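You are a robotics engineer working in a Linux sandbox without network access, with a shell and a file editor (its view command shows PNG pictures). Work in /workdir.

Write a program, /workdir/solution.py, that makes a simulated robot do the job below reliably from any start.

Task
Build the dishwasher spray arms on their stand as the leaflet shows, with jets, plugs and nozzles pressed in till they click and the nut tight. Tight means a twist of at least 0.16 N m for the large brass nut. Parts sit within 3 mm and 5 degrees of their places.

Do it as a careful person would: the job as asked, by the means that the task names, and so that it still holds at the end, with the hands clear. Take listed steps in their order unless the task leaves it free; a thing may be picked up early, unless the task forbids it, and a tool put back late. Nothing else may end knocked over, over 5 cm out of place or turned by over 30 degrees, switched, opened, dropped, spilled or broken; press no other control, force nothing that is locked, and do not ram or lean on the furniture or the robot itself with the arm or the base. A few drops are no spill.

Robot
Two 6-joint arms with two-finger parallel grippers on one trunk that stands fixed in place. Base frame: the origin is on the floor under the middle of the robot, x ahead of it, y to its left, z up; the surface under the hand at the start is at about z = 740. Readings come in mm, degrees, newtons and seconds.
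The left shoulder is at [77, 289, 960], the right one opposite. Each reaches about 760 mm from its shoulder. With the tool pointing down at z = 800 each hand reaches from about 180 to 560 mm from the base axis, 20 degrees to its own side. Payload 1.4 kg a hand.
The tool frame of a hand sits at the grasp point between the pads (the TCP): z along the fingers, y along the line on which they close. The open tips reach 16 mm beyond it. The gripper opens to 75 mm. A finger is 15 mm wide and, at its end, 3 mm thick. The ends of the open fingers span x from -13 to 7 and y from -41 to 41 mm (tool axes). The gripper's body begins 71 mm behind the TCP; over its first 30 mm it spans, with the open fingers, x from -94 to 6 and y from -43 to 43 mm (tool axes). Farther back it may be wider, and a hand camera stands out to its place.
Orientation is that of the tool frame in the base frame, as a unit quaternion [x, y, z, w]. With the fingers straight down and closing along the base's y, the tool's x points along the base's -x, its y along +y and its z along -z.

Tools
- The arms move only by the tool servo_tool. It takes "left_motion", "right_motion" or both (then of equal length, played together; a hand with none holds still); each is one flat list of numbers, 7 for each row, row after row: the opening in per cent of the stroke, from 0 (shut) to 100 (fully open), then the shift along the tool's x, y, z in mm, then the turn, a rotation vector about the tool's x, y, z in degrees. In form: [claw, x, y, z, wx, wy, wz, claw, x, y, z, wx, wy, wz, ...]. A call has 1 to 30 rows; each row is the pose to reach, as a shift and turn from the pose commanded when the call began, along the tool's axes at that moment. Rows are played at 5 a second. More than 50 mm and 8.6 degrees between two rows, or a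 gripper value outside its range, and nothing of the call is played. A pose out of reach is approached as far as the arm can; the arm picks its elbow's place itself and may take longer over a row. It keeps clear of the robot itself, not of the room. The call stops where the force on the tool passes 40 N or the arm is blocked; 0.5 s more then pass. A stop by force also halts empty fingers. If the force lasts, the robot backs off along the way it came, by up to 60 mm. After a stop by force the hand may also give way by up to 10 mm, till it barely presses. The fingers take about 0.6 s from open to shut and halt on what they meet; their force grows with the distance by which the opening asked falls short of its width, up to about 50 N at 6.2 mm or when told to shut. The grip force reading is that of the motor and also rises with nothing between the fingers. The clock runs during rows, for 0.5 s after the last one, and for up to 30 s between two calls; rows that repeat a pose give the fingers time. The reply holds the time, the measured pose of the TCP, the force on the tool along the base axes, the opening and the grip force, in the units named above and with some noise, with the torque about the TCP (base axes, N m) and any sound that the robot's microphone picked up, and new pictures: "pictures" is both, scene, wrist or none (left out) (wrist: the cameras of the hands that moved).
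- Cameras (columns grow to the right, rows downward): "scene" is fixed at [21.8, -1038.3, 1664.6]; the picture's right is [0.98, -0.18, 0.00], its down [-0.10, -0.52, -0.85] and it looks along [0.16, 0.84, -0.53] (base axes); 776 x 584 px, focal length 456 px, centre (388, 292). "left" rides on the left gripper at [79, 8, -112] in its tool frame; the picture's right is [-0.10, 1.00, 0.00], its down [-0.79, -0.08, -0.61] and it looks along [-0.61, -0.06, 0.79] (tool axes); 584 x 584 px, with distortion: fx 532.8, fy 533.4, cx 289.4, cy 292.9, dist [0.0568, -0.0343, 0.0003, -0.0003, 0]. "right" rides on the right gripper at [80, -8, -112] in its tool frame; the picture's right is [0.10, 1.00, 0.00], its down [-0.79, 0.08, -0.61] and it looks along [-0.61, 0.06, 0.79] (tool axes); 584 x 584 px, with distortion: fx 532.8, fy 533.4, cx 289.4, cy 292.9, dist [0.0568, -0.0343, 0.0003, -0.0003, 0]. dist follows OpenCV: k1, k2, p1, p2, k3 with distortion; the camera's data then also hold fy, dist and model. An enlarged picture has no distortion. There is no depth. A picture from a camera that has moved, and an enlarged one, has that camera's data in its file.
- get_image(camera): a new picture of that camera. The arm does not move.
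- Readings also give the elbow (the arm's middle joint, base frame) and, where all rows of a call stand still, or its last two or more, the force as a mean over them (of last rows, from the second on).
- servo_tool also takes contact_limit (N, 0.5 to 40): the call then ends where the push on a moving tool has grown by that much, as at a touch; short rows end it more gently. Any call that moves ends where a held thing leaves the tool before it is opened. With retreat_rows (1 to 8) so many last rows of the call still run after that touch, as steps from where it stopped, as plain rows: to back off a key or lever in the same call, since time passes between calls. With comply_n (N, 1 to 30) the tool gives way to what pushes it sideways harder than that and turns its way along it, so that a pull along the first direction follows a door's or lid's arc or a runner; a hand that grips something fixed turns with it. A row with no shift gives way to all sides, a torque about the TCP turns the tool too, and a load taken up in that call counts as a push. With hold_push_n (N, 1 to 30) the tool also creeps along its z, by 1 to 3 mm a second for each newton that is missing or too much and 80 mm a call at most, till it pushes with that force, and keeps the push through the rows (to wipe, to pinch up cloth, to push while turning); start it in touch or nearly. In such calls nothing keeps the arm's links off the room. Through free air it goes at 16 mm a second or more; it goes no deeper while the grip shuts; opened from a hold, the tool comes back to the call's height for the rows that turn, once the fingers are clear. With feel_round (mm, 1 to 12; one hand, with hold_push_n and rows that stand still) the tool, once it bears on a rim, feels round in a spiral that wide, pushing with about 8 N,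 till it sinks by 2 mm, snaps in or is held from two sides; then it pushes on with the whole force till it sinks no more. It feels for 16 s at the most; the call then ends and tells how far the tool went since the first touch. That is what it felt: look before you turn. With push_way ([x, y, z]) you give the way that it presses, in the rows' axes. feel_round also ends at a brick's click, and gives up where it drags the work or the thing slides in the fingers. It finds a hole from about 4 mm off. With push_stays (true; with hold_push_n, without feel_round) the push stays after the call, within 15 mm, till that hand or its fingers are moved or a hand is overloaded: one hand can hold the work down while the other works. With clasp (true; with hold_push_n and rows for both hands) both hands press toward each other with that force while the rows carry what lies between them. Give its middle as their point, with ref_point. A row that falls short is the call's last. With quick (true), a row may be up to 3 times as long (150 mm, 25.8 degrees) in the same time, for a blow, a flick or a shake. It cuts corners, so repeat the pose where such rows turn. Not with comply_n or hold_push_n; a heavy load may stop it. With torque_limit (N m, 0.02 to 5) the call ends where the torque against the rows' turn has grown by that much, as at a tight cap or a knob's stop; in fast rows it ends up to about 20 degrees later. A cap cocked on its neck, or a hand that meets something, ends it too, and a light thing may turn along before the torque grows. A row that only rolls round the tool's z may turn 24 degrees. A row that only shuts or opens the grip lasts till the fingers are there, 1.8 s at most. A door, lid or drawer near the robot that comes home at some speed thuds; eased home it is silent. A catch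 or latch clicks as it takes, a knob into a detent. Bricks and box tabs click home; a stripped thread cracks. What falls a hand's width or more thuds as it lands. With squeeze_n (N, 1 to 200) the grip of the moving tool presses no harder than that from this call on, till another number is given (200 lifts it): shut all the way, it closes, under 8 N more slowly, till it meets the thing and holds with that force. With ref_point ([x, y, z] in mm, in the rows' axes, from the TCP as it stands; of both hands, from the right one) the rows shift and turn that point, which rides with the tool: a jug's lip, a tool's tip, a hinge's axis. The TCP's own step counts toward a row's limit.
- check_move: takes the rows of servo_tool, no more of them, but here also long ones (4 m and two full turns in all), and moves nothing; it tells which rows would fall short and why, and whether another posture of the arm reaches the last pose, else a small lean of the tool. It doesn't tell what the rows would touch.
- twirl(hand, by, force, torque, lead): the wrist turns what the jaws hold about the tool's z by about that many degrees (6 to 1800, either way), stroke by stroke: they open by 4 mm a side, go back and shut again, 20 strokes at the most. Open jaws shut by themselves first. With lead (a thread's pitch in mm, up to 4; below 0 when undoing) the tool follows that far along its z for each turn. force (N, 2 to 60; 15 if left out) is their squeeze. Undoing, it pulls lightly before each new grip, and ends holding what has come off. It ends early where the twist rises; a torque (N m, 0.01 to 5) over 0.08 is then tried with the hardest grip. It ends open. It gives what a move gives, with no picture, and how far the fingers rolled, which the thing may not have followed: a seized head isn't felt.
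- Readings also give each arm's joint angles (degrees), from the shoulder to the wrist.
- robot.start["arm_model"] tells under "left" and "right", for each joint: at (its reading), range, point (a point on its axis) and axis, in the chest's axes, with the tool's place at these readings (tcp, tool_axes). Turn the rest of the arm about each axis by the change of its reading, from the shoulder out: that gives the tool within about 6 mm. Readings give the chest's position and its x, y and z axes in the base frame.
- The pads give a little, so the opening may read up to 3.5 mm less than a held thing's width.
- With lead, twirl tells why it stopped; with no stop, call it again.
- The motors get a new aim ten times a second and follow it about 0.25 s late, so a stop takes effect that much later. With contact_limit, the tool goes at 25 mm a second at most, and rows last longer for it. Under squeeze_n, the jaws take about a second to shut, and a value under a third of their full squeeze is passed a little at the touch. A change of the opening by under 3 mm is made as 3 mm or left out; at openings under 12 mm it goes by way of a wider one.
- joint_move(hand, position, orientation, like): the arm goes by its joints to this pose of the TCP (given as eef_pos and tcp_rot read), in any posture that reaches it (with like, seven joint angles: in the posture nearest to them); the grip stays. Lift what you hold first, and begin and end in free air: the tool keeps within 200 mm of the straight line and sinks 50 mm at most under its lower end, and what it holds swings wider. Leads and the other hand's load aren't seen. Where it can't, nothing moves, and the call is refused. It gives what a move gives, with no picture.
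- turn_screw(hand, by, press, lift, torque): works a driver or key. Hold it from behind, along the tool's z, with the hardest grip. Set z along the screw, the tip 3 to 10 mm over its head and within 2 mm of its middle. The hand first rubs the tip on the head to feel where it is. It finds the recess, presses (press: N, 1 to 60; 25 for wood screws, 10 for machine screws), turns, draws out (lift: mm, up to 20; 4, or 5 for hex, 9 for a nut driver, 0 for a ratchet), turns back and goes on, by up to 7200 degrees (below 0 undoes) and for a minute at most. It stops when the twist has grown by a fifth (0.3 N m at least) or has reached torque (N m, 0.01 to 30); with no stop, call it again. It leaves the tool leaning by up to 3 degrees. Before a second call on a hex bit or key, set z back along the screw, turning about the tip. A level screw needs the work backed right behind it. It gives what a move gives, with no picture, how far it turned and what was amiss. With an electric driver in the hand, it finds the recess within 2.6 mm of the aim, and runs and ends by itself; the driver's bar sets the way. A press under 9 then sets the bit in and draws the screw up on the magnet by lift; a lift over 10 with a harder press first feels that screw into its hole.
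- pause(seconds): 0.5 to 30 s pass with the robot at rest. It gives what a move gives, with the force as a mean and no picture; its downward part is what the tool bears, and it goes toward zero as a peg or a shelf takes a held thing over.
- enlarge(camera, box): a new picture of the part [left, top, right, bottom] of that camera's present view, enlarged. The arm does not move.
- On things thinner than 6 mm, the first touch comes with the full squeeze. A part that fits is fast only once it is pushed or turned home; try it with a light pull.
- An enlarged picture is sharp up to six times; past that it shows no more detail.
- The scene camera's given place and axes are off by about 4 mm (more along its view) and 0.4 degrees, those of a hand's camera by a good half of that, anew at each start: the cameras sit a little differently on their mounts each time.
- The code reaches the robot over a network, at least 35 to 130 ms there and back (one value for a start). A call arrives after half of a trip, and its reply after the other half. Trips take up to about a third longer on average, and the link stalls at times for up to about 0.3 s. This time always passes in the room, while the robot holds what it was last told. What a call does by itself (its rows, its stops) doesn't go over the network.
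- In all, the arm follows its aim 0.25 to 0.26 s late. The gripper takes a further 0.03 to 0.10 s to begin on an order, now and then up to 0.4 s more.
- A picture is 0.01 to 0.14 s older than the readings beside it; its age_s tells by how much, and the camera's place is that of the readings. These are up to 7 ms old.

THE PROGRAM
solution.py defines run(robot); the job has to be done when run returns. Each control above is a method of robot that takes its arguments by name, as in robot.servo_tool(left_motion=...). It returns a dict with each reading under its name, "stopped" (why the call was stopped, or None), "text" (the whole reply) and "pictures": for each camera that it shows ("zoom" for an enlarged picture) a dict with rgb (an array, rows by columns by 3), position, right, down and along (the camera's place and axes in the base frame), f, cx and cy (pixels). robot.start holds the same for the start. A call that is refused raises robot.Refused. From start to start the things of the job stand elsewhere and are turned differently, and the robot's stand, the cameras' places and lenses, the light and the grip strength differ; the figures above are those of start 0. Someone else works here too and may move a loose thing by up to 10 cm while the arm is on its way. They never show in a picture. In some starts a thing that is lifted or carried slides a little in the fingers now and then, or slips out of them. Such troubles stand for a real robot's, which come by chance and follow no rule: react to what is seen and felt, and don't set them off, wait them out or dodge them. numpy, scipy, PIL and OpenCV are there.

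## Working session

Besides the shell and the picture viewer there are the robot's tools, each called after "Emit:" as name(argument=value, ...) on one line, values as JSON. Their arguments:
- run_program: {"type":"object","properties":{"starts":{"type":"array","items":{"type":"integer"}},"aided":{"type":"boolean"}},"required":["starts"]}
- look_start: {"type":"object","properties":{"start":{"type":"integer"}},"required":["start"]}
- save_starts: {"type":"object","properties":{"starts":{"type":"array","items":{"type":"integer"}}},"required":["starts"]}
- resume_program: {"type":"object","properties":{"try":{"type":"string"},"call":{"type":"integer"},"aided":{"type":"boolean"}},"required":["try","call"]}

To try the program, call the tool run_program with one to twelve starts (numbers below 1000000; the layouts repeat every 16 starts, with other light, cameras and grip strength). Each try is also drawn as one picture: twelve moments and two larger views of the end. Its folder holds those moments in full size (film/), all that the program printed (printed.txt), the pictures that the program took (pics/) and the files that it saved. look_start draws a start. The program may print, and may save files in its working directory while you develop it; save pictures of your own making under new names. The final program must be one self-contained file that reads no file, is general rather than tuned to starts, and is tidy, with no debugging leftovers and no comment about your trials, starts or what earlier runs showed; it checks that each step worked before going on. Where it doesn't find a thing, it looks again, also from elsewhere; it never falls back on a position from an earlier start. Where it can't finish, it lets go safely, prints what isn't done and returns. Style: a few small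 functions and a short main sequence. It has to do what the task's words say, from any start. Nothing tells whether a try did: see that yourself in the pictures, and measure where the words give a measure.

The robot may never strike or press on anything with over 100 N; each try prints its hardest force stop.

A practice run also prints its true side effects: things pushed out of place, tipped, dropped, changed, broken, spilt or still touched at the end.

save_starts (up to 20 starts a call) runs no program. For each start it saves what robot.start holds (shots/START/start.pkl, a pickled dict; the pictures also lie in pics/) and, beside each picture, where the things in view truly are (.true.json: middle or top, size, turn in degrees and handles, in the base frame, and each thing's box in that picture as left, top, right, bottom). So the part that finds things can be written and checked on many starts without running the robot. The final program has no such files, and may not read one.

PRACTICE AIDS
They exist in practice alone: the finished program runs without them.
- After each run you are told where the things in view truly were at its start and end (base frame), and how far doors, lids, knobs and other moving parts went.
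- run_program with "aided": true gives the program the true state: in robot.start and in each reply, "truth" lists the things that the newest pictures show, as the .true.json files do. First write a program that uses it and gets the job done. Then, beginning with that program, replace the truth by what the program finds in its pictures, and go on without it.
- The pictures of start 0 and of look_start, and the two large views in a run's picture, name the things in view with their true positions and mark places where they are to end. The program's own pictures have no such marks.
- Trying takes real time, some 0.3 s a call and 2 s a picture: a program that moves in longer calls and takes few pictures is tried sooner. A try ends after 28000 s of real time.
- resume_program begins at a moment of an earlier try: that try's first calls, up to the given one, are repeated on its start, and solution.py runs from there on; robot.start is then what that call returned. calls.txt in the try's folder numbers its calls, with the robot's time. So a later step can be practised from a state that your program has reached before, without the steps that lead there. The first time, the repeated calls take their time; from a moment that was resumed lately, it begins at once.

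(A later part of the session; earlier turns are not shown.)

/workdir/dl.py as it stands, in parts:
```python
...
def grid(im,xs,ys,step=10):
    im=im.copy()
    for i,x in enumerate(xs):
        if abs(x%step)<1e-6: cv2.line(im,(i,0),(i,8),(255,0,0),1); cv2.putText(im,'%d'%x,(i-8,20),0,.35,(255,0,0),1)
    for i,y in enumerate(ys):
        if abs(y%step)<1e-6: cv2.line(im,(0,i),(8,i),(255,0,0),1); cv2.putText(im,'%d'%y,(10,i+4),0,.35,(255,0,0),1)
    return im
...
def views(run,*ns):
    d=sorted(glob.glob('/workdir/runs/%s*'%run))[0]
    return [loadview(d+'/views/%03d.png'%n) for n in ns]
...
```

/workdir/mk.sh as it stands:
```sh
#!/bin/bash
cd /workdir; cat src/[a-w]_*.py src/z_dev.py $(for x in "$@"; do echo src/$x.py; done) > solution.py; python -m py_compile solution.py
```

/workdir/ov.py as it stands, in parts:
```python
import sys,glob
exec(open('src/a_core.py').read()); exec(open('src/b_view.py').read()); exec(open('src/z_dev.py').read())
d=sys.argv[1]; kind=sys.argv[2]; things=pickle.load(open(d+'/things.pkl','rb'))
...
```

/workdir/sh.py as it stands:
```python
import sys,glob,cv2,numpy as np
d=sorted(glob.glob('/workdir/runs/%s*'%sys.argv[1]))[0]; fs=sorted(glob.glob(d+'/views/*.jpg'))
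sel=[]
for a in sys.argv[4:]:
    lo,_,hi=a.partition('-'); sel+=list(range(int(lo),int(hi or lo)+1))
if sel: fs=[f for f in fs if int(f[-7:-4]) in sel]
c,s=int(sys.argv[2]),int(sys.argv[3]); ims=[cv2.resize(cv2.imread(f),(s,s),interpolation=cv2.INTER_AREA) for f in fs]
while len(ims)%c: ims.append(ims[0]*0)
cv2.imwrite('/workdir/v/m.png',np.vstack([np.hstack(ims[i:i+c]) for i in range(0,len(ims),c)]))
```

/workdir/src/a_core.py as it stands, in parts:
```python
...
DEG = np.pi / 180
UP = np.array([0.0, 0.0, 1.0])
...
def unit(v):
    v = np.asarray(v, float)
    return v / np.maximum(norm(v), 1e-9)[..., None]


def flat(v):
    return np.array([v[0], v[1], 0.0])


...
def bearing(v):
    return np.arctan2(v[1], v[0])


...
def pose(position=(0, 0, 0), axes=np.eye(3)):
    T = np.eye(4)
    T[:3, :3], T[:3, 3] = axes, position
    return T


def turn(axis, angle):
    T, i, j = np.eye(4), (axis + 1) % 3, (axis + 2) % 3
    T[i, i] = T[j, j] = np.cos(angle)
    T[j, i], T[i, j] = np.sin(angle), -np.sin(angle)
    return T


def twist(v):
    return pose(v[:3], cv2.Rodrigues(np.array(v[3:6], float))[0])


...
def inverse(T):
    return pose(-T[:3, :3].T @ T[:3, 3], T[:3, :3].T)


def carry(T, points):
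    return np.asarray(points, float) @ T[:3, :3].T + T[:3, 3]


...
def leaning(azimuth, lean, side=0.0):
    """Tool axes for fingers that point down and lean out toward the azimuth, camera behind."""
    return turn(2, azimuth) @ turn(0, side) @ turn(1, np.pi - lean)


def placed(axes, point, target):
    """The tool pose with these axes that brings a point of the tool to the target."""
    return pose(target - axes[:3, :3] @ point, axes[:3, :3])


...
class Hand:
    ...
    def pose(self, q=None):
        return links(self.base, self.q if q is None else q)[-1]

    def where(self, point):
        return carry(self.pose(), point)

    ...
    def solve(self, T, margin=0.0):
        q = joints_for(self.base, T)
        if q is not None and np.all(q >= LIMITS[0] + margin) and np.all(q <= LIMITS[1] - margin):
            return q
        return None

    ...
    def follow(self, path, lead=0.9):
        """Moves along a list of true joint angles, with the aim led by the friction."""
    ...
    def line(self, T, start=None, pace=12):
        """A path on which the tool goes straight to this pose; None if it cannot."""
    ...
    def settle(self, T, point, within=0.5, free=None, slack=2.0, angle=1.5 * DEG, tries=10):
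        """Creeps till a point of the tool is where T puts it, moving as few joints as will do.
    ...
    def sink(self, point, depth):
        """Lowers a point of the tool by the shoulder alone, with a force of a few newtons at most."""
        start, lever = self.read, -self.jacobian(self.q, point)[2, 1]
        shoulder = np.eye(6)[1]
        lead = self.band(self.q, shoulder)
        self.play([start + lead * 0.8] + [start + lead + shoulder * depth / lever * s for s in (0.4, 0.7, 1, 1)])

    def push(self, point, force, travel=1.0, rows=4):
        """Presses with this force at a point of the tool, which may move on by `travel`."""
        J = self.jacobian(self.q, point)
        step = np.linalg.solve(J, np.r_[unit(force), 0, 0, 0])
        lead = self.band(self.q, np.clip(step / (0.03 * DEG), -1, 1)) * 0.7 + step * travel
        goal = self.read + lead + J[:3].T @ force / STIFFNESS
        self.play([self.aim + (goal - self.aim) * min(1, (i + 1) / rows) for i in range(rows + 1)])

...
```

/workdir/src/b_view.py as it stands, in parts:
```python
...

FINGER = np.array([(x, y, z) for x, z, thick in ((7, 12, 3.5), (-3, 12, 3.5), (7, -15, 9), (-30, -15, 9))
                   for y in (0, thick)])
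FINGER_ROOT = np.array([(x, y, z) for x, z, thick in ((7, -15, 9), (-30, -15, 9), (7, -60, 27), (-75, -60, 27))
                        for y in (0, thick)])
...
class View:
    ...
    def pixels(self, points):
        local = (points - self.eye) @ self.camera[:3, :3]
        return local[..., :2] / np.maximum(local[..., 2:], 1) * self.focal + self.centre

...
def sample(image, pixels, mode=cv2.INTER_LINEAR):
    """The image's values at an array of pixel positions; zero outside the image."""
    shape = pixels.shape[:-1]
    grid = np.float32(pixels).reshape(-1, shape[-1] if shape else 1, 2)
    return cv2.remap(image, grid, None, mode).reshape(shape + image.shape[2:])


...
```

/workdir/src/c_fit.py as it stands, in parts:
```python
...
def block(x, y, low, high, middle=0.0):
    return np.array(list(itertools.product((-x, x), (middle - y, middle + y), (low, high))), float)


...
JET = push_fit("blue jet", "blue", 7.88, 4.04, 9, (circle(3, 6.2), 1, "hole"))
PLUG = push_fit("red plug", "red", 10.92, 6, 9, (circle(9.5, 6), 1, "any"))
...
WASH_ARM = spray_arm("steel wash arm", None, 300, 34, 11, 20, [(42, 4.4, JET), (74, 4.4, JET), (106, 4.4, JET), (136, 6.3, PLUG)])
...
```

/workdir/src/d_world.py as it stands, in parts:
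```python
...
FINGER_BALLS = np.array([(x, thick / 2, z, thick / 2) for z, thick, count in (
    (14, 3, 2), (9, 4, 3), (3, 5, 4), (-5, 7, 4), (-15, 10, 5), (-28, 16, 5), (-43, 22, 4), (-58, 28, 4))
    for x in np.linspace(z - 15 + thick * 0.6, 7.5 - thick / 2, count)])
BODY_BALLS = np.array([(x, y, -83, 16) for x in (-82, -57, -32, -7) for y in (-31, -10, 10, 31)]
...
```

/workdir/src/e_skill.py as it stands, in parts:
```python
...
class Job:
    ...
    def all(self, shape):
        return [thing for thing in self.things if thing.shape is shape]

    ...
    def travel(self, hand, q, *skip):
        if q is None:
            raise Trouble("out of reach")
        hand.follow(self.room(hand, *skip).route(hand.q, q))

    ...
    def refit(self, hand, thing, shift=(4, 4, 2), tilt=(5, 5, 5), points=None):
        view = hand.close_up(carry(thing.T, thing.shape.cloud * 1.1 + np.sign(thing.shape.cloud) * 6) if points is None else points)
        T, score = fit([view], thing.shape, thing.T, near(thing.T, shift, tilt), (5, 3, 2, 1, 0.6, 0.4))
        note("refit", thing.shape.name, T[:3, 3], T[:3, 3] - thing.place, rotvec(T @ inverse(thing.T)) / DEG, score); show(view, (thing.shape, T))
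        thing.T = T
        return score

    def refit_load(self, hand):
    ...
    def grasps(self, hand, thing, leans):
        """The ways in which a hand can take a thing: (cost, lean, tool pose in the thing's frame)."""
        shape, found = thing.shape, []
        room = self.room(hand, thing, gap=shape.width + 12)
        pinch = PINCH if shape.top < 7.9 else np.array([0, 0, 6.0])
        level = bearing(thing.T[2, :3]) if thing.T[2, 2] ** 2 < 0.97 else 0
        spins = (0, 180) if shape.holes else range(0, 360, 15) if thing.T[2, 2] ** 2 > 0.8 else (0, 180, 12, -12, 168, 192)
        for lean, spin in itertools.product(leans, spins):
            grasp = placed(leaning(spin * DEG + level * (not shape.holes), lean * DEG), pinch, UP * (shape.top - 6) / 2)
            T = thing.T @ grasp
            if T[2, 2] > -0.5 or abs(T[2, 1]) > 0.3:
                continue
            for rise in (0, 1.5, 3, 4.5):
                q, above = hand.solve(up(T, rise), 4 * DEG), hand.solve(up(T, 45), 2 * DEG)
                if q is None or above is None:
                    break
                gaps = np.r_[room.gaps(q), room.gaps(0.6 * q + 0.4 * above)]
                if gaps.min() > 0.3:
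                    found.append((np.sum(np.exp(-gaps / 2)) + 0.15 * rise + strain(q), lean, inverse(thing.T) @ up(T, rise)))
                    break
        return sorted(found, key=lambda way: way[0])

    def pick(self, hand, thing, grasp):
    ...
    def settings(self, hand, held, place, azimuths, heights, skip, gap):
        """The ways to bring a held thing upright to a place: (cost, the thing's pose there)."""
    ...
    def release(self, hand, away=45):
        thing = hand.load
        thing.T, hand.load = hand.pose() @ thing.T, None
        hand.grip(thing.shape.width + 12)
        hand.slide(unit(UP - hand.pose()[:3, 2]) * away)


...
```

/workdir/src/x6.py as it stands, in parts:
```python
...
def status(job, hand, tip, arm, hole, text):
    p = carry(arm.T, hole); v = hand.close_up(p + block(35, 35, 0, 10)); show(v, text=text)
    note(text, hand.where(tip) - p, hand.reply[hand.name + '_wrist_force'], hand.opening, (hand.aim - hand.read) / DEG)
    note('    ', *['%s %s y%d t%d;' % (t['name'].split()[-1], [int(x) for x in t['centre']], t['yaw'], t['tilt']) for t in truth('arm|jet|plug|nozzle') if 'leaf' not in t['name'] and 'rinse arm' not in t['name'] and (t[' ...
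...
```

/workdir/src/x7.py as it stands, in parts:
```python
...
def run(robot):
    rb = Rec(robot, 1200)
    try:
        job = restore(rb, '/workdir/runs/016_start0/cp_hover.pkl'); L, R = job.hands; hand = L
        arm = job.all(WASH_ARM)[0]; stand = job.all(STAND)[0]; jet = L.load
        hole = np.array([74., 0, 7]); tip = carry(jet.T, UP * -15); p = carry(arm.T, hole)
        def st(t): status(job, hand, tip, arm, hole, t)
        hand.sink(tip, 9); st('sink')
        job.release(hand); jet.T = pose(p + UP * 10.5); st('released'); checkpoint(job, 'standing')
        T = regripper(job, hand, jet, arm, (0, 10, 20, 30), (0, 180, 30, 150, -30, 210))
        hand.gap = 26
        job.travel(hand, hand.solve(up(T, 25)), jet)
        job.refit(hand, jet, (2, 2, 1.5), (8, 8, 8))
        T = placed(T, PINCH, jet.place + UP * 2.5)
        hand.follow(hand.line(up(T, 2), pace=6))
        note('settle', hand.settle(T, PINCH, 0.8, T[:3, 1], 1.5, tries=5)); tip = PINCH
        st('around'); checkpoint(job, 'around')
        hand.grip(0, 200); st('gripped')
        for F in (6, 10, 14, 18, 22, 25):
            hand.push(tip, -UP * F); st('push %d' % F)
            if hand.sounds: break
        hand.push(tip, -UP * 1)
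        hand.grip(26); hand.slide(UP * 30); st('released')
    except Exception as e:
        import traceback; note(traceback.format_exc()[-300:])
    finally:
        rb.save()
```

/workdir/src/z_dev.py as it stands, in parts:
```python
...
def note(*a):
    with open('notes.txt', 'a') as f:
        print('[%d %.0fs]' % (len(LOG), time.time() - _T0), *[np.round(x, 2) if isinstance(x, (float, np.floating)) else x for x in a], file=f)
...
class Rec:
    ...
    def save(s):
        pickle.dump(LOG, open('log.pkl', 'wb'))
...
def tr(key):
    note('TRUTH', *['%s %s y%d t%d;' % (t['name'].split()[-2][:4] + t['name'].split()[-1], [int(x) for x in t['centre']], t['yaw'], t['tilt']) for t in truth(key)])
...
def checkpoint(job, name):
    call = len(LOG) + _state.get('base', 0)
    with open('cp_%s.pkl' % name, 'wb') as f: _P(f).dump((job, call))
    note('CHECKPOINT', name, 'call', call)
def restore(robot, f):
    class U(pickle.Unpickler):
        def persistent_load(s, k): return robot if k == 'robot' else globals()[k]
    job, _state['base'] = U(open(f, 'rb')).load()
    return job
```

View /workdir/v/m.png

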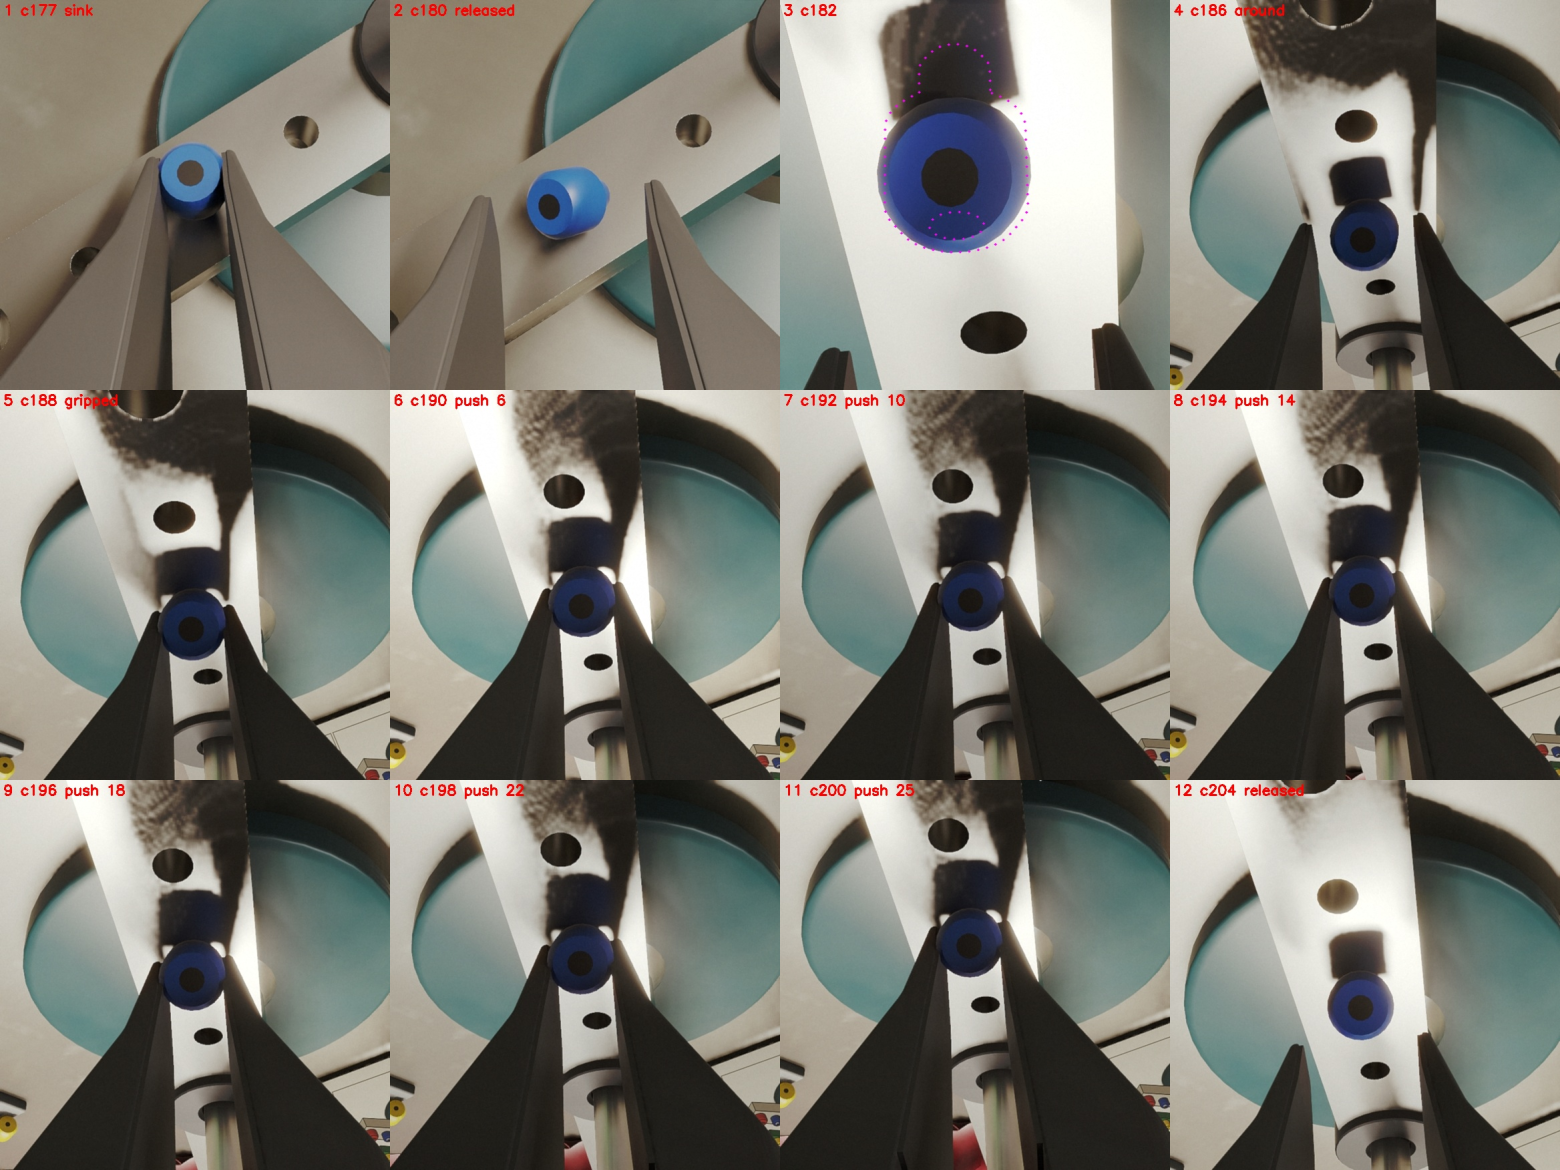

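```bash
cd /workdir; python - <<'EOF'
s=open('src/x7.py').read()
s=s.replace("""hand.sink(tip, 9); st('sink')
""","""hand.sink(tip, 9); hand.push(tip, -UP * 6); hand.push(tip, -UP * 12); st('push'); hand.push(tip, -UP * 1)
""")
open('src/x7.py','w').write(s)
EOF
./mk.sh x4 x5 x6 x7
```

```text
(no output)
```

Emit:
resume_program(try="016_start0", call=175, aided=true)

```text
start 0: the program ran to its end; ended at 304 s after 35 calls; force stops 0; side effects: none; picture: runs/020_start0/film.png
truly, at the start (base frame, mm): spray arm stand middle [532.0, -80.0, 812.0], turned 69.0 degrees; white bearing ring middle [462.0, -483.0, 745.0], turned -6.0 degrees; steel wash arm middle [388.0, -60.0, 765.0], turned -90.0 degrees; orange spacer middle [407.0, -417.0, 763.0], turned 139.0 degrees; green rinse arm middle [325.0, -60.0, 762.0], turned -90.0 degrees; white bearing ring middle [596.0, -492.0, 745.0], turned -46.0 degrees; blue wash jet middle [502.0, 267.0, 756.0], turned -151.0 degrees; red end plug middle [433.0, 153.0, 758.0], turned -26.0 degrees; red end plug middle [332.0, 195.0, 750.0], turned 69.0 degrees; yellow rinse nozzle middle [335.0, -339.0, 747.0], turned 101.0 degrees; yellow rinse nozzle middle [359.0, -438.0, 747.0], turned 58.0 degrees; yellow rinse nozzle middle [562.0, -270.0, 755.0], turned -163.0 degrees; yellow rinse nozzle middle [463.0, -312.0, 755.0], turned 164.0 degrees; large brass nut middle [471.0, -257.0, 755.0], turned 147.0 degrees; arm rest board middle [358.0, -60.0, 747.0], turned -90.0 degrees; wash jet board middle [471.0, 233.0, 750.0], turned -93.0 degrees
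truly, at the end (base frame, mm): spray arm stand middle [532.0, -80.0, 812.0], turned 69.0 degrees; white bearing ring middle [532.0, -80.0, 785.0], turned -133.0 degrees; steel wash arm middle [533.0, -80.0, 801.0], turned 146.0 degrees; orange spacer middle [407.0, -417.0, 763.0], turned 139.0 degrees; green rinse arm middle [325.0, -60.0, 762.0], turned -90.0 degrees; white bearing ring middle [596.0, -492.0, 745.0], turned -46.0 degrees; blue wash jet middle [472.0, -40.0, 815.0], turned 14.0 degrees; red end plug middle [332.0, 195.0, 750.0], turned 69.0 degrees; yellow rinse nozzle middle [335.0, -339.0, 747.0], turned 101.0 degrees; yellow rinse nozzle middle [359.0, -438.0, 747.0], turned 58.0 degrees; yellow rinse nozzle middle [562.0, -270.0, 755.0], turned -163.0 degrees; yellow rinse nozzle middle [463.0, -312.0, 755.0], turned 164.0 degrees; large brass nut middle [471.0, -257.0, 755.0], turned 147.0 degrees; arm rest board middle [358.0, -60.0, 747.0], turned -90.0 degrees; wash jet board middle [471.0, 233.0, 750.0], turned -93.0 degrees; spray arm leaflet middle [755.0, 11.0, 873.0], turned -88.0 degrees
```

```bash
cd /workdir; cat runs/020_start0/notes.txt; python sh.py 020 4 390
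```

```text
[4 8s] push [ -0.87  -1.19 -14.58] [-0.6, 1.8, 13.5] 14.3 [  0.1    4.98   2.57   1.09 -10.82  -0.19]
[4 8s]      stand [532, -80, 812] y69 t0; arm [532, -80, 802] y148 t5; jet [469, -40, 808] y13 t3;
[8 15s] released [-16.82  -7.45  26.88] [0.2, -0.9, -3.1] 28.3 [-0.39 -2.37 -0.3   0.66  0.22 -0.54]
[8 15s]      stand [532, -80, 812] y69 t0; arm [533, -80, 801] y148 t0; jet [472, -40, 814] y13 t9;
[8 15s] CHECKPOINT standing call 183
[8 15s] regripper [(0.64, 180, 20), (0.76, 210, 30), (0.81, 150, 30), (0.86, 180, 30)]
[10 20s] refit blue jet [472.94 -37.93 819.47] [ 2.75 -0.54  1.35] [-2.93  8.63 -0.57] 0.42
[16 24s] settle 3.42
[17 25s] around [ 1.35  0.18 13.36] [-5.5, 6.3, -1.5] 25.3 [ 0.14  0.53 -1.15  0.93  0.43 -0.1 ]
[17 25s]      stand [532, -80, 812] y69 t0; arm [533, -80, 801] y148 t0; jet [472, -40, 814] y13 t9;
[17 25s] CHECKPOINT around call 192
[19 28s] gripped [ 1.44  0.08 13.18] [0.6, -1.2, -0.9] 14.3 [ 0.01  0.07  0.03 -0.01  0.07  0.  ]
[19 28s]      stand [532, -80, 812] y69 t0; arm [533, -80, 801] y147 t1; jet [472, -40, 814] y14 t7;
[21 31s] push 6 [0.52 0.82 9.78] [-0.4, 1.7, 7.1] 14.3 [ 0.08  3.18  1.76  0.55 -0.   -0.03]
[21 31s]      stand [532, -80, 812] y69 t0; arm [532, -80, 802] y147 t4; jet [471, -40, 811] y14 t7;
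[23 34s] push 10 [0.23 1.46 8.3 ] [-4.0, 3.7, 11.0] 14.3 [ 0.04  4.95  2.79  1.22 -0.17 -0.02]
[23 34s]      stand [532, -80, 812] y69 t0; arm [532, -80, 802] y147 t5; jet [471, -40, 810] y14 t7;
[25 37s] push 14 [-0.27  2.34  6.56] [-2.9, 3.2, 15.8] 14.3 [ 0.04  6.52  3.49  2.13 -0.21 -0.06]
[25 37s]      stand [532, -80, 812] y69 t0; arm [532, -80, 802] y147 t5; jet [471, -40, 810] y14 t7;
[27 41s] push 18 [-2.04  3.62  3.81] [0.7, -1.8, 21.2] 14.3 [ 0.09  8.1   3.85  3.1  -0.25 -0.  ]
[27 41s]      stand [532, -80, 812] y69 t0; arm [532, -80, 802] y147 t5; jet [471, -40, 810] y14 t7;
[29 44s] push 22 [-2.8   3.77  2.65] [1.9, -0.8, 26.3] 14.3 [ 0.05  9.32  5.27  3.5  -0.3  -0.05]
[29 44s]      stand [532, -80, 812] y69 t0; arm [532, -80, 802] y147 t5; jet [471, -40, 810] y14 t7;
[31 47s] push 25 [-4.03  4.64 -1.26] [1.4, -1.4, 27.7] 14.3 [ 0.   10.07  5.69  4.16 -0.32 -0.06]
[31 47s]      stand [532, -80, 812] y69 t0; arm [532, -80, 802] y147 t5; jet [471, -40, 809] y14 t7;
[35 53s] released [-3.4   4.66 31.42] [-0.2, 0.4, -4.3] 26.2 [-0.13 -2.12 -1.27  1.25  0.   -0.04]
[35 53s]      stand [532, -80, 812] y69 t0; arm [533, -80, 801] y146 t0; jet [472, -40, 815] y14 t8;
```

View /workdir/v/m.png

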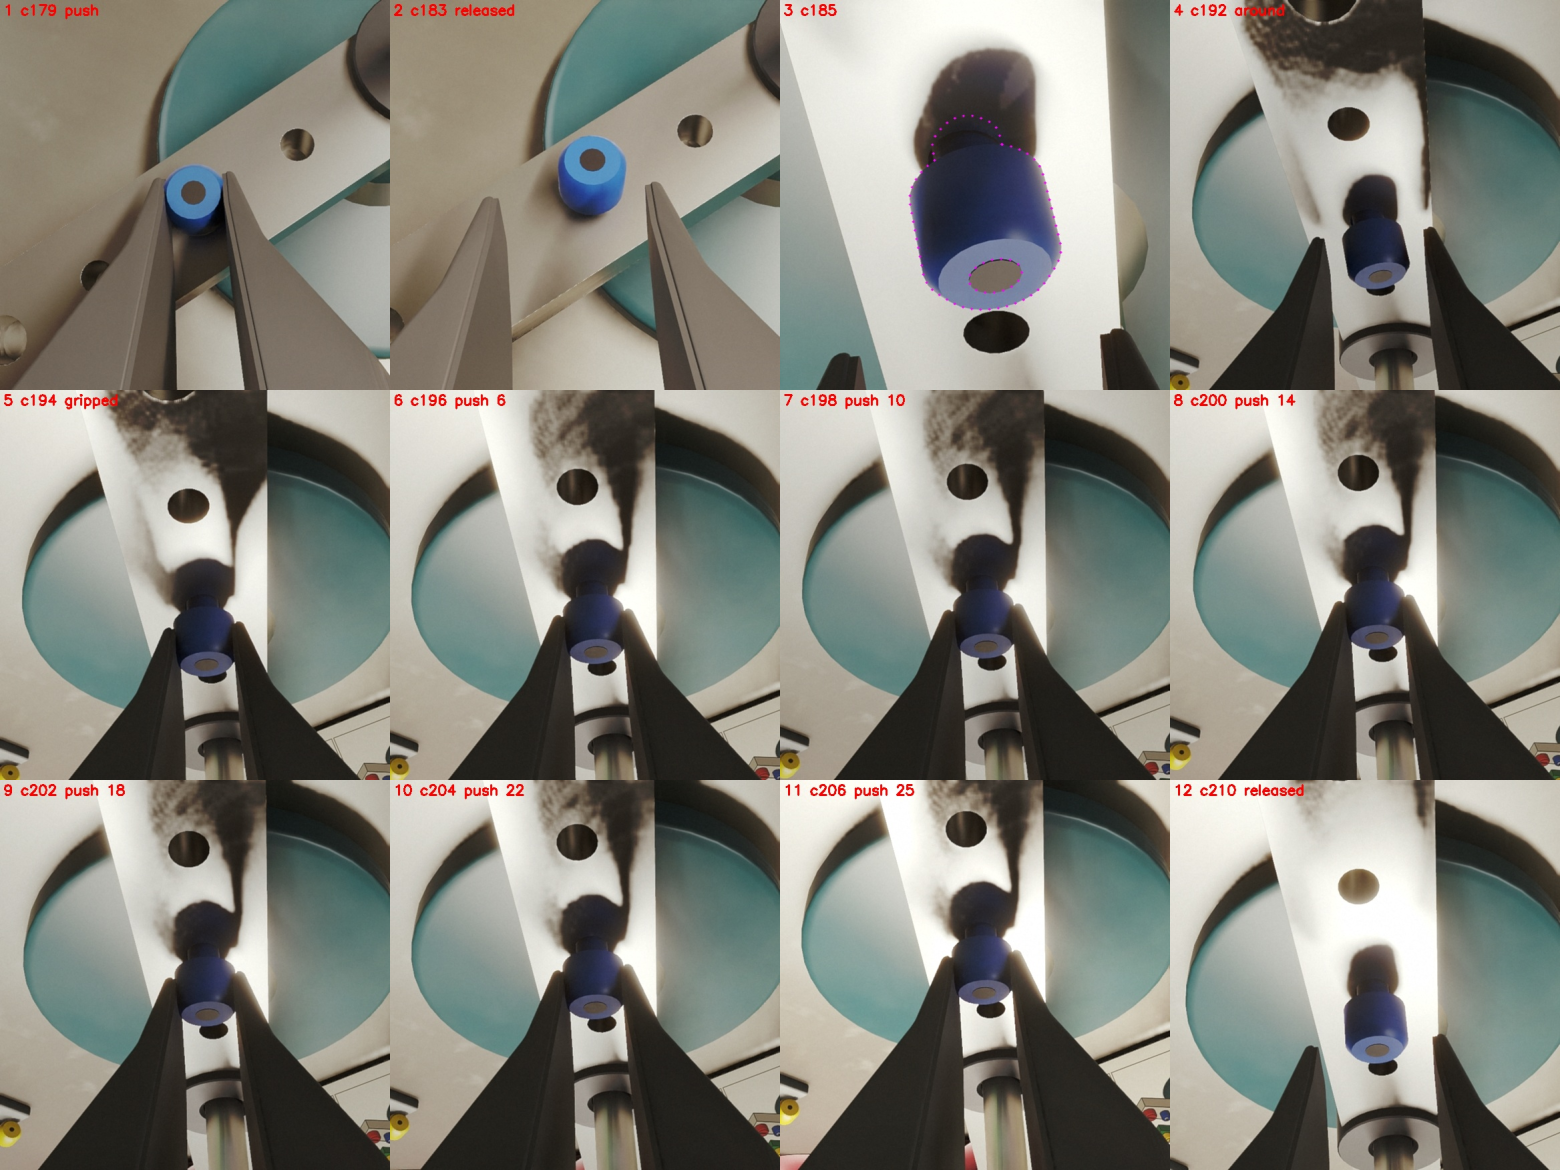

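```bash
cd /workdir; cat > t.py <<'EOF'
from dl import *
V=views('018',*range(1,11))
for v in V: print(v.name, v.opening, v.call)
ims=[]
for l,r in ((0,1),(2,3)):
    a,b=V[l],V[r]
    T=a.tool; side=np.sign(carry(inverse(T),b.eye)[1]); print(carry(inverse(T),b.eye))
    xs=(np.arange(-35*14,20*14)/14).round(4); zs=(np.arange(-25*14,30*14)/14).round(4)
    P=np.stack(np.broadcast_arrays(xs[None,:],side*9+0*xs[None,:],zs[:,None]),-1)
    im=sample(b.rgb,b.pixels(carry(T,P)),cv2.INTER_CUBIC)
    im=np.uint8(255*(im/255.)**0.6)
    ims.append(grid(im,xs,zs,5))
cv2.imwrite('v/m.png',np.hstack(ims)[...,::-1])
EOF
python t.py
```

```text
left 14.3 3
right 74.5 4
left 14.3 6
right 74.5 7
left 14.3 9
right 74.5 10
left 14.3 12
right 74.5 13
left 14.3 15
right 74.5 16
[ -96.27  343.06 -142.24]
[ -91.91  343.44 -145.18]
```

View /workdir/v/m.png

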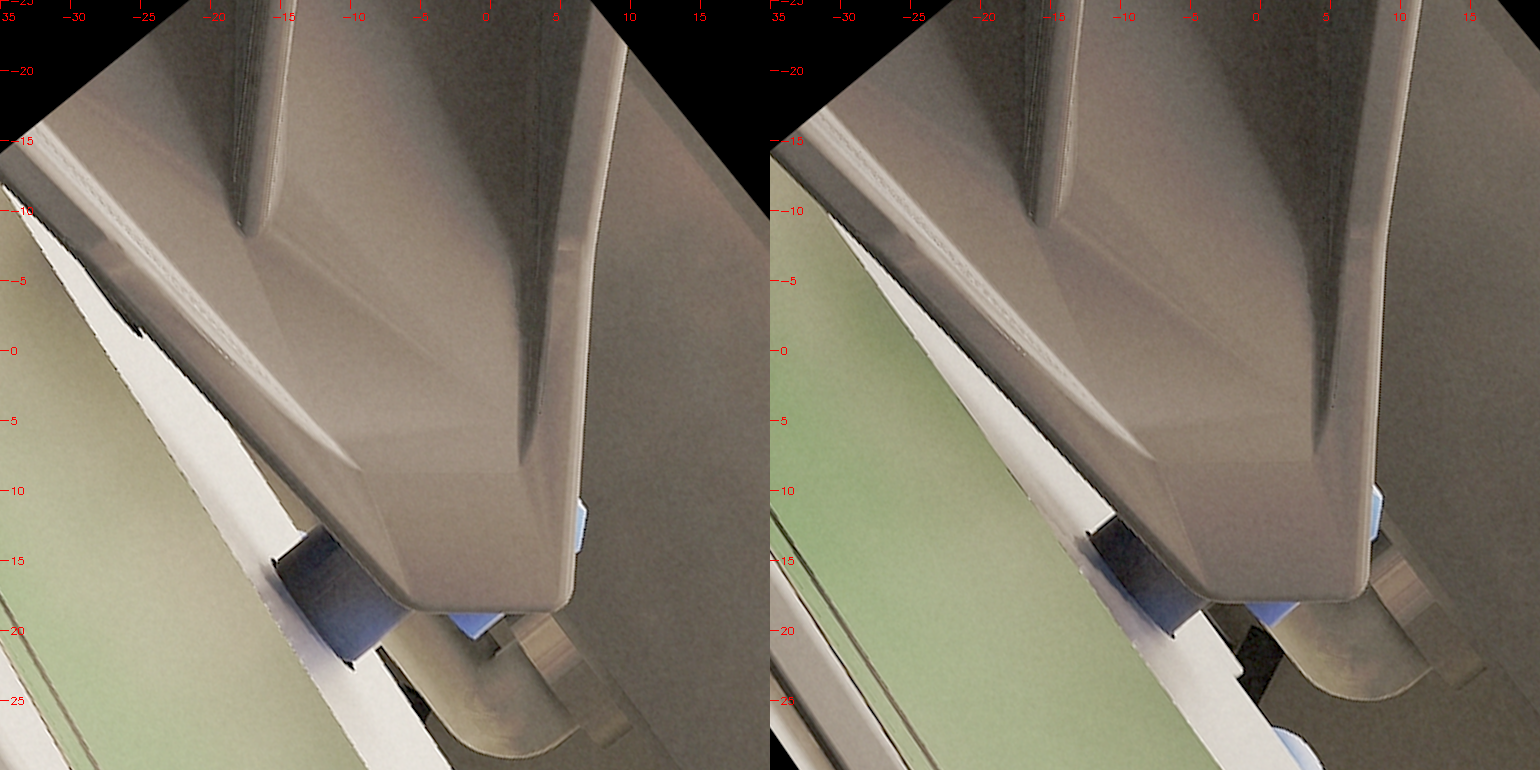

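```bash
cd /workdir; python - <<'EOF'
s=open('src/d_world.py').read()
s=s.replace("""    (14, 3, 2), (9, 4, 3), (3, 5, 4), (-5, 7, 4), (-15, 10, 5), (-28, 16, 5), (-43, 22, 4), (-58, 28, 4))
    for x in np.linspace(z - 15 + thick * 0.6, 7.5 - thick / 2, count)])""","""    (14.5, 3, 3), (9, 4, 4), (3, 5, 4), (-5, 7, 5), (-15, 10, 5), (-28, 16, 5), (-43, 22, 4), (-58, 28, 4))
    for x in np.linspace(z - 20.5 + thick * 0.7, 7 - thick / 2, count)])""")
open('src/d_world.py','w').write(s)
s=open('src/e_skill.py').read()
s=s.replace("""            grasp = placed(leaning(spin * DEG + level * (not shape.holes), lean * DEG), pinch, UP * (shape.top - 6) / 2)
""","""            grasp = placed(leaning(spin * DEG + level * (not shape.holes), lean * DEG), pinch, UP * (shape.top - 6) / 2)
            if shape.top == 6:
                grasp = placed(grasp, np.array([-2 if lean < 0 else 3, 0, 16]), UP * -1)
""")
open('src/e_skill.py','w').write(s)
s=open('src/b_view.py').read()
s=s.replace("((7, 12, 3.5), (-3, 12, 3.5), (7, -15, 9), (-30, -15, 9))","((7, 14, 3.5), (-4.5, 15, 3.5), (7, -15, 9), (-35, -15, 9))").replace("((7, -15, 9), (-30, -15, 9), (7, -60, 27), (-75, -60, 27))","((7, -15, 9), (-35, -15, 9), (7, -60, 27), (-80, -60, 27))")
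open('src/b_view.py','w').write(s)
EOF
cat > src/x7.py <<'EOF'
def insert(job, thing, arm, hole, pretilt=4.5 * DEG, leans=range(-50, 45, 4)):
    best = []; place = carry(arm.T, hole) + UP * 6
    for hand in job.hands:
        ways = job.grasps(hand, thing, leans)
        for lean in set(w[1] for w in ways):
            cost, _, grasp = [w for w in ways if w[1] == lean][0]
            s = job.settings(hand, inverse(grasp), place, bearing(arm.T[:3, 1]) + (np.r_[-30:31:10, 150:211:10] if lean < -30 else np.r_[0:360:15]) * DEG, (0, 40), [thing], thing.shape.width + 5)
            if s: best.append((cost + s[0][0] + (lean / 50) ** 2, hand, lean, grasp, s[0][1]))
    best.sort(key=lambda b: b[0]); note('plans', [(round(float(b[0]), 2), b[1].name, b[2]) for b in best])
    cost, hand, lean, grasp, goal = best[0]
    azimuth = bearing((goal @ grasp)[:3, 1]) - np.pi / 2
    job.pick(hand, thing, grasp); tr(thing.shape.name[-3:])
    tip = lambda: carry(thing.T, UP * thing.shape.bottom)
    out = unit(flat(carry(arm.T, hole) - arm.place))
    def tool(shift):
        goal = twist([0, 0, 0, *np.cross(UP, out) * pretilt]) @ turn(2, azimuth - bearing(inverse(thing.T)[:3, 1]) + np.pi / 2)
        return placed(goal @ inverse(thing.T), tip(), carry(arm.T, hole) + shift)
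    job.travel(hand, hand.solve(tool(UP * 14)))
    for height in (7, 2.5):
        job.refit_load(hand)
        job.refit(hand, arm, (2, 2, 1.5), (0.7, 0.7, 3), carry(arm.T, hole + block(50, 25, 0, 0)))
        arc = hand.arc(tip())
        if height > 5: hand.follow(hand.line(tool(arc / arc[2] * height)))
        note('settle', hand.settle(tool(arc / arc[2] * height), tip(), 0.4, arc, 1.2, angle=0.8 * DEG, tries=6), arc, hand.q / DEG)
    note('tip rel hole', hand.where(tip()) - carry(arm.T, hole), 'axis', (hand.pose() @ thing.T)[:3, 2], out); tr('wash arm|' + thing.shape.name[-3:])
    return hand, tip()
def run(robot):
    rb = Rec(robot, 1200)
    try:
        job = restore(rb, '/workdir/runs/013_start0/cp_a.pkl'); L, R = job.hands
        arm = job.all(WASH_ARM)[0]; hole = np.array([74., 0, 7])
        note([(t.shape.name, t.place, t.T[:3, 2]) for t in job.all(JET) + job.all(PLUG)])
        jet = max(job.all(JET), key=lambda t: len(job.grasps(L, t, range(-50, -20, 4))))
        hand, tip = insert(job, jet, arm, hole); checkpoint(job, 'hover')
        def st(t): status(job, hand, tip, arm, hole, t)
        hand.sink(tip, 9); st('sink')
        for F in (4, 7, 10, 13, 16, 19, 22):
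            hand.push(tip, -UP * F); st('push %d' % F)
            if hand.sounds: break
        hand.push(tip, -UP * 1)
        job.release(hand); st('released')
    except Exception as e:
        import traceback; note(traceback.format_exc()[-400:])
    finally:
        rb.save()
EOF
./mk.sh x4 x5 x6 x7; cat > t.py <<'EOF'
from dl import *
for f in 'x4 x5 x6 x7'.split(): exec(open('src/%s.py'%f).read())
job=restore(None,'/workdir/runs/013_start0/cp_a.pkl'); L,R=job.hands
for t in job.all(JET)+job.all(PLUG): print(t.shape.name,t.place,t.T[:3,2],sorted(set(w[1] for w in job.grasps(L,t,range(-54,45,4)))))
EOF
python t.py
```

```text
blue jet [499.58 272.68 750.97] [-0.47  0.88 -0.03] []
blue jet [598.82 258.12 744.28] [-0.94 -0.35  0.01] [-54, -50, -46]
blue jet [569.   288.17 752.86] [ 0.07 -1.   -0.  ] []
red plug [432.65 155.32 761.76] [0.01 0.   1.  ] [-46, -42, -38, -34, -30, -26, -22, -18, -14, -10, -6, -2, 2, 6, 10, 14, 18, 22, 26, 30, 34, 38, 42]
red plug [334.84 201.66 752.47] [0.66 0.57 0.5 ] [-54, -50, 22, 26, 30, 34, 38, 42]
```

```bash
cd /workdir; python - <<'EOF'
s=open('src/x7.py').read()
s=s.replace("""        hand, tip = insert(""","""        jet.T[2, 3] = 747.9
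        hand, tip = insert(""")
open('src/x7.py','w').write(s)
EOF
./mk.sh x4 x5 x6 x7
```

```text
(no output)
```

Emit:
resume_program(try="013_start0", call=117, aided=true)

```text
start 0: the program ran to its end; ended at 252 s after 42 calls; force stops 0; side effects: sa jet0 is still touched; picture: runs/021_start0/film.png
truly, at the start (base frame, mm): spray arm stand middle [532.0, -80.0, 812.0], turned 69.0 degrees; white bearing ring middle [462.0, -483.0, 745.0], turned -6.0 degrees; steel wash arm middle [388.0, -60.0, 765.0], turned -90.0 degrees; orange spacer middle [407.0, -417.0, 763.0], turned 139.0 degrees; green rinse arm middle [325.0, -60.0, 762.0], turned -90.0 degrees; white bearing ring middle [596.0, -492.0, 745.0], turned -46.0 degrees; blue wash jet middle [502.0, 267.0, 756.0], turned -151.0 degrees; red end plug middle [433.0, 153.0, 758.0], turned -26.0 degrees; red end plug middle [332.0, 195.0, 750.0], turned 69.0 degrees; yellow rinse nozzle middle [335.0, -339.0, 747.0], turned 101.0 degrees; yellow rinse nozzle middle [359.0, -438.0, 747.0], turned 58.0 degrees; yellow rinse nozzle middle [562.0, -270.0, 755.0], turned -163.0 degrees; yellow rinse nozzle middle [463.0, -312.0, 755.0], turned 164.0 degrees; large brass nut middle [471.0, -257.0, 755.0], turned 147.0 degrees; arm rest board middle [358.0, -60.0, 747.0], turned -90.0 degrees; wash jet board middle [471.0, 233.0, 750.0], turned -93.0 degrees
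truly, at the end (base frame, mm): spray arm stand middle [532.0, -80.0, 812.0], turned 69.0 degrees; steel wash arm middle [532.0, -80.0, 802.0], turned 149.0 degrees; orange spacer middle [407.0, -417.0, 763.0], turned 139.0 degrees; green rinse arm middle [325.0, -60.0, 762.0], turned -90.0 degrees; white bearing ring middle [596.0, -492.0, 745.0], turned -46.0 degrees; blue wash jet middle [465.0, -43.0, 814.0], turned -122.0 degrees; red end plug middle [433.0, 153.0, 758.0], turned -26.0 degrees; red end plug middle [332.0, 195.0, 750.0], turned 69.0 degrees; yellow rinse nozzle middle [335.0, -339.0, 747.0], turned 101.0 degrees; yellow rinse nozzle middle [359.0, -438.0, 747.0], turned 58.0 degrees; yellow rinse nozzle middle [562.0, -270.0, 755.0], turned -163.0 degrees; yellow rinse nozzle middle [463.0, -312.0, 755.0], turned 164.0 degrees; large brass nut middle [471.0, -257.0, 755.0], turned 147.0 degrees; arm rest board middle [358.0, -60.0, 747.0], turned -90.0 degrees; wash jet board middle [471.0, 233.0, 750.0], turned -93.0 degrees; spray arm leaflet middle [755.0, 11.0, 873.0], turned -88.0 degrees
truly, parts that move: brown carton back bottom flap turns from 90 (shut) to 0 (open) degrees: 0 at the start, 0 to 0 on the way, 0 at the end
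```

```bash
cd /workdir; cat runs/021_start0/notes.txt; python sh.py 021 4 390
```

```text
[0 0s] [('blue jet', array([499.58, 272.68, 750.97]), array([-0.47,  0.88, -0.03])), ('blue jet', array([598.82, 258.12, 744.28]), array([-0.94, -0.35,  0.01])), ('blue jet', array([569.  , 288.17, 752.86]), array([ 0.07, -1.  , -0.  ])), ('red plug', array([432.65, 155.32, 761.76]), array([0.01, 0.  , 1.  ])), ('red plug', array([334.84, 201.66, 752.47]), array([0.66, 0.57, 0.5 ]))]
[0 1s] plans [(2.24, 'left', -50), (2.34, 'left', -46)]
[2 5s] refit blue jet [596.67 257.59 746.33] [-2.16 -0.53 -1.57] [-2.63 -0.58 -0.04] 0.69
[4 7s] lands [-1.01  0.29  1.54]
[6 9s] settled 0.58 0.52 [-0.64  0.09  0.06]
[7 10s] gripped 14.3 [0.18 0.07 0.47] [-0.61  0.   15.61]
[9 13s] load blue jet [-4.14 -0.71 20.85] [-0.61  0.   15.61] [ 0.  -1.9  0.1] 0.5
[9 13s] TRUTH washjet [598, 257, 784] y112 t90;
[11 19s] load blue jet [-1.35 -0.46 17.43] [-4.14 -0.71 20.85] [-0.12  4.01 -0.06] 0.5
[12 21s] refit steel wash arm [531.12 -78.76 801.65] [-2.11  0.26  1.2 ] [-1.65 -0.34  0.21] 0.71
[19 27s] settle 0.24 [-0.26  0.1  -0.96] [ -22.42   57.16  -14.93   33.46  -48.09 -103.07]
[20 28s] load blue jet [-1.17 -0.44 16.35] [-1.35 -0.46 17.43] [ 0.03 -3.78 -0.01] 0.43
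[21 30s] refit steel wash arm [531.23 -78.16 800.79] [ 0.11  0.61 -0.87] [-0.14  0.04 -0.03] 0.72
[27 35s] settle 0.69 [-0.27  0.11 -0.96] [ -22.47   58.22  -15.15   33.42  -48.48 -102.75]
[27 35s] tip rel hole [-0.09 -0.14  2.17] axis [-0.07 -0.01  1.  ] [-0.83  0.56  0.  ]
[27 35s] TRUTH washarm [532, -80, 801] y147 t0; washjet [471, -40, 827] y-121 t5;
[27 35s] CHECKPOINT hover call 144
[29 38s] sink [-1.88 -0.74 -1.25] [-2.2, 0.1, 2.8] 14.3 [ 0.11  2.24 -0.12  0.19  0.09  0.22]
[29 38s]      stand [532, -80, 812] y69 t0; arm [532, -79, 801] y146 t2; jet [468, -40, 817] y-122 t4;
[31 41s] push 4 [-2.83 -0.8  -4.62] [1.1, -0.2, 5.1] 14.3 [-0.03  2.43  1.04  0.1   3.35 -0.06]
[31 41s]      stand [532, -80, 812] y69 t0; arm [532, -80, 802] y145 t4; jet [467, -40, 814] y-122 t4;
[33 44s] push 7 [-3.75 -0.92 -6.11] [0.1, 0.1, 8.9] 14.3 [0.03 3.81 1.38 0.88 6.1  0.05]
[33 44s]      stand [532, -80, 812] y69 t0; arm [532, -80, 802] y145 t4; jet [467, -40, 814] y-121 t4;
[35 47s] push 10 [-4.46 -1.36 -7.37] [-2.4, 1.6, 12.3] 14.3 [0.06 4.68 2.26 1.48 9.02 0.01]
[35 47s]      stand [532, -80, 812] y69 t0; arm [532, -80, 802] y146 t5; jet [467, -40, 814] y-121 t4;
[37 50s] push 13 [-5.37 -1.82 -8.15] [-1.6, 1.0, 14.5] 14.3 [ 0.07  5.89  2.36  2.75 11.91  0.12]
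[37 50s]      stand [532, -80, 812] y69 t0; arm [532, -80, 802] y146 t5; jet [467, -40, 813] y-121 t4;
[39 53s] push 16 [-6.56 -2.64 -9.27] [0.0, 0.2, 17.6] 14.3 [ 0.03  6.77  3.    3.62 15.04  0.09]
[39 53s]      stand [532, -80, 812] y69 t0; arm [532, -80, 802] y147 t5; jet [466, -41, 813] y-122 t4;
[41 56s] push 19 [ -8.59  -3.29 -10.7 ] [-0.7, 0.9, 21.3] 14.3 [ 0.08  7.81  3.52  4.16 17.77  0.15]
[41 56s]      stand [532, -80, 812] y69 t0; arm [532, -80, 802] y148 t5; jet [466, -42, 813] y-122 t4;
[42 59s] STOP stopped in row 5 (left hand): the arm was blocked; the commanded pose is now the measured one
[42 59s] TEXT stops so far: 1
[42 59s] TEXT stopped in row 5 (left hand): the arm was blocked; the commanded pose is now the measured one
[42 59s] min(1, (i + 1) / rows) for i in range(rows + 1)])
    ~~~~~~~~~^^^^^^^^^^^^^^^^^^^^^^^^^^^^^^^^^^^^^^^^^^^^^^^^^^^^^^^^^^^^^^^^^^^^^^^^^^^^^^^^^^
  File "solution.py", line 228, in play
    raise Trouble(f"the {self.name} arm was stopped: {reply['stopped']}")
<run_path>.Trouble: the left arm was stopped: stopped in row 5 (left hand): the arm was blocked; the commanded pose is now the measured one
```

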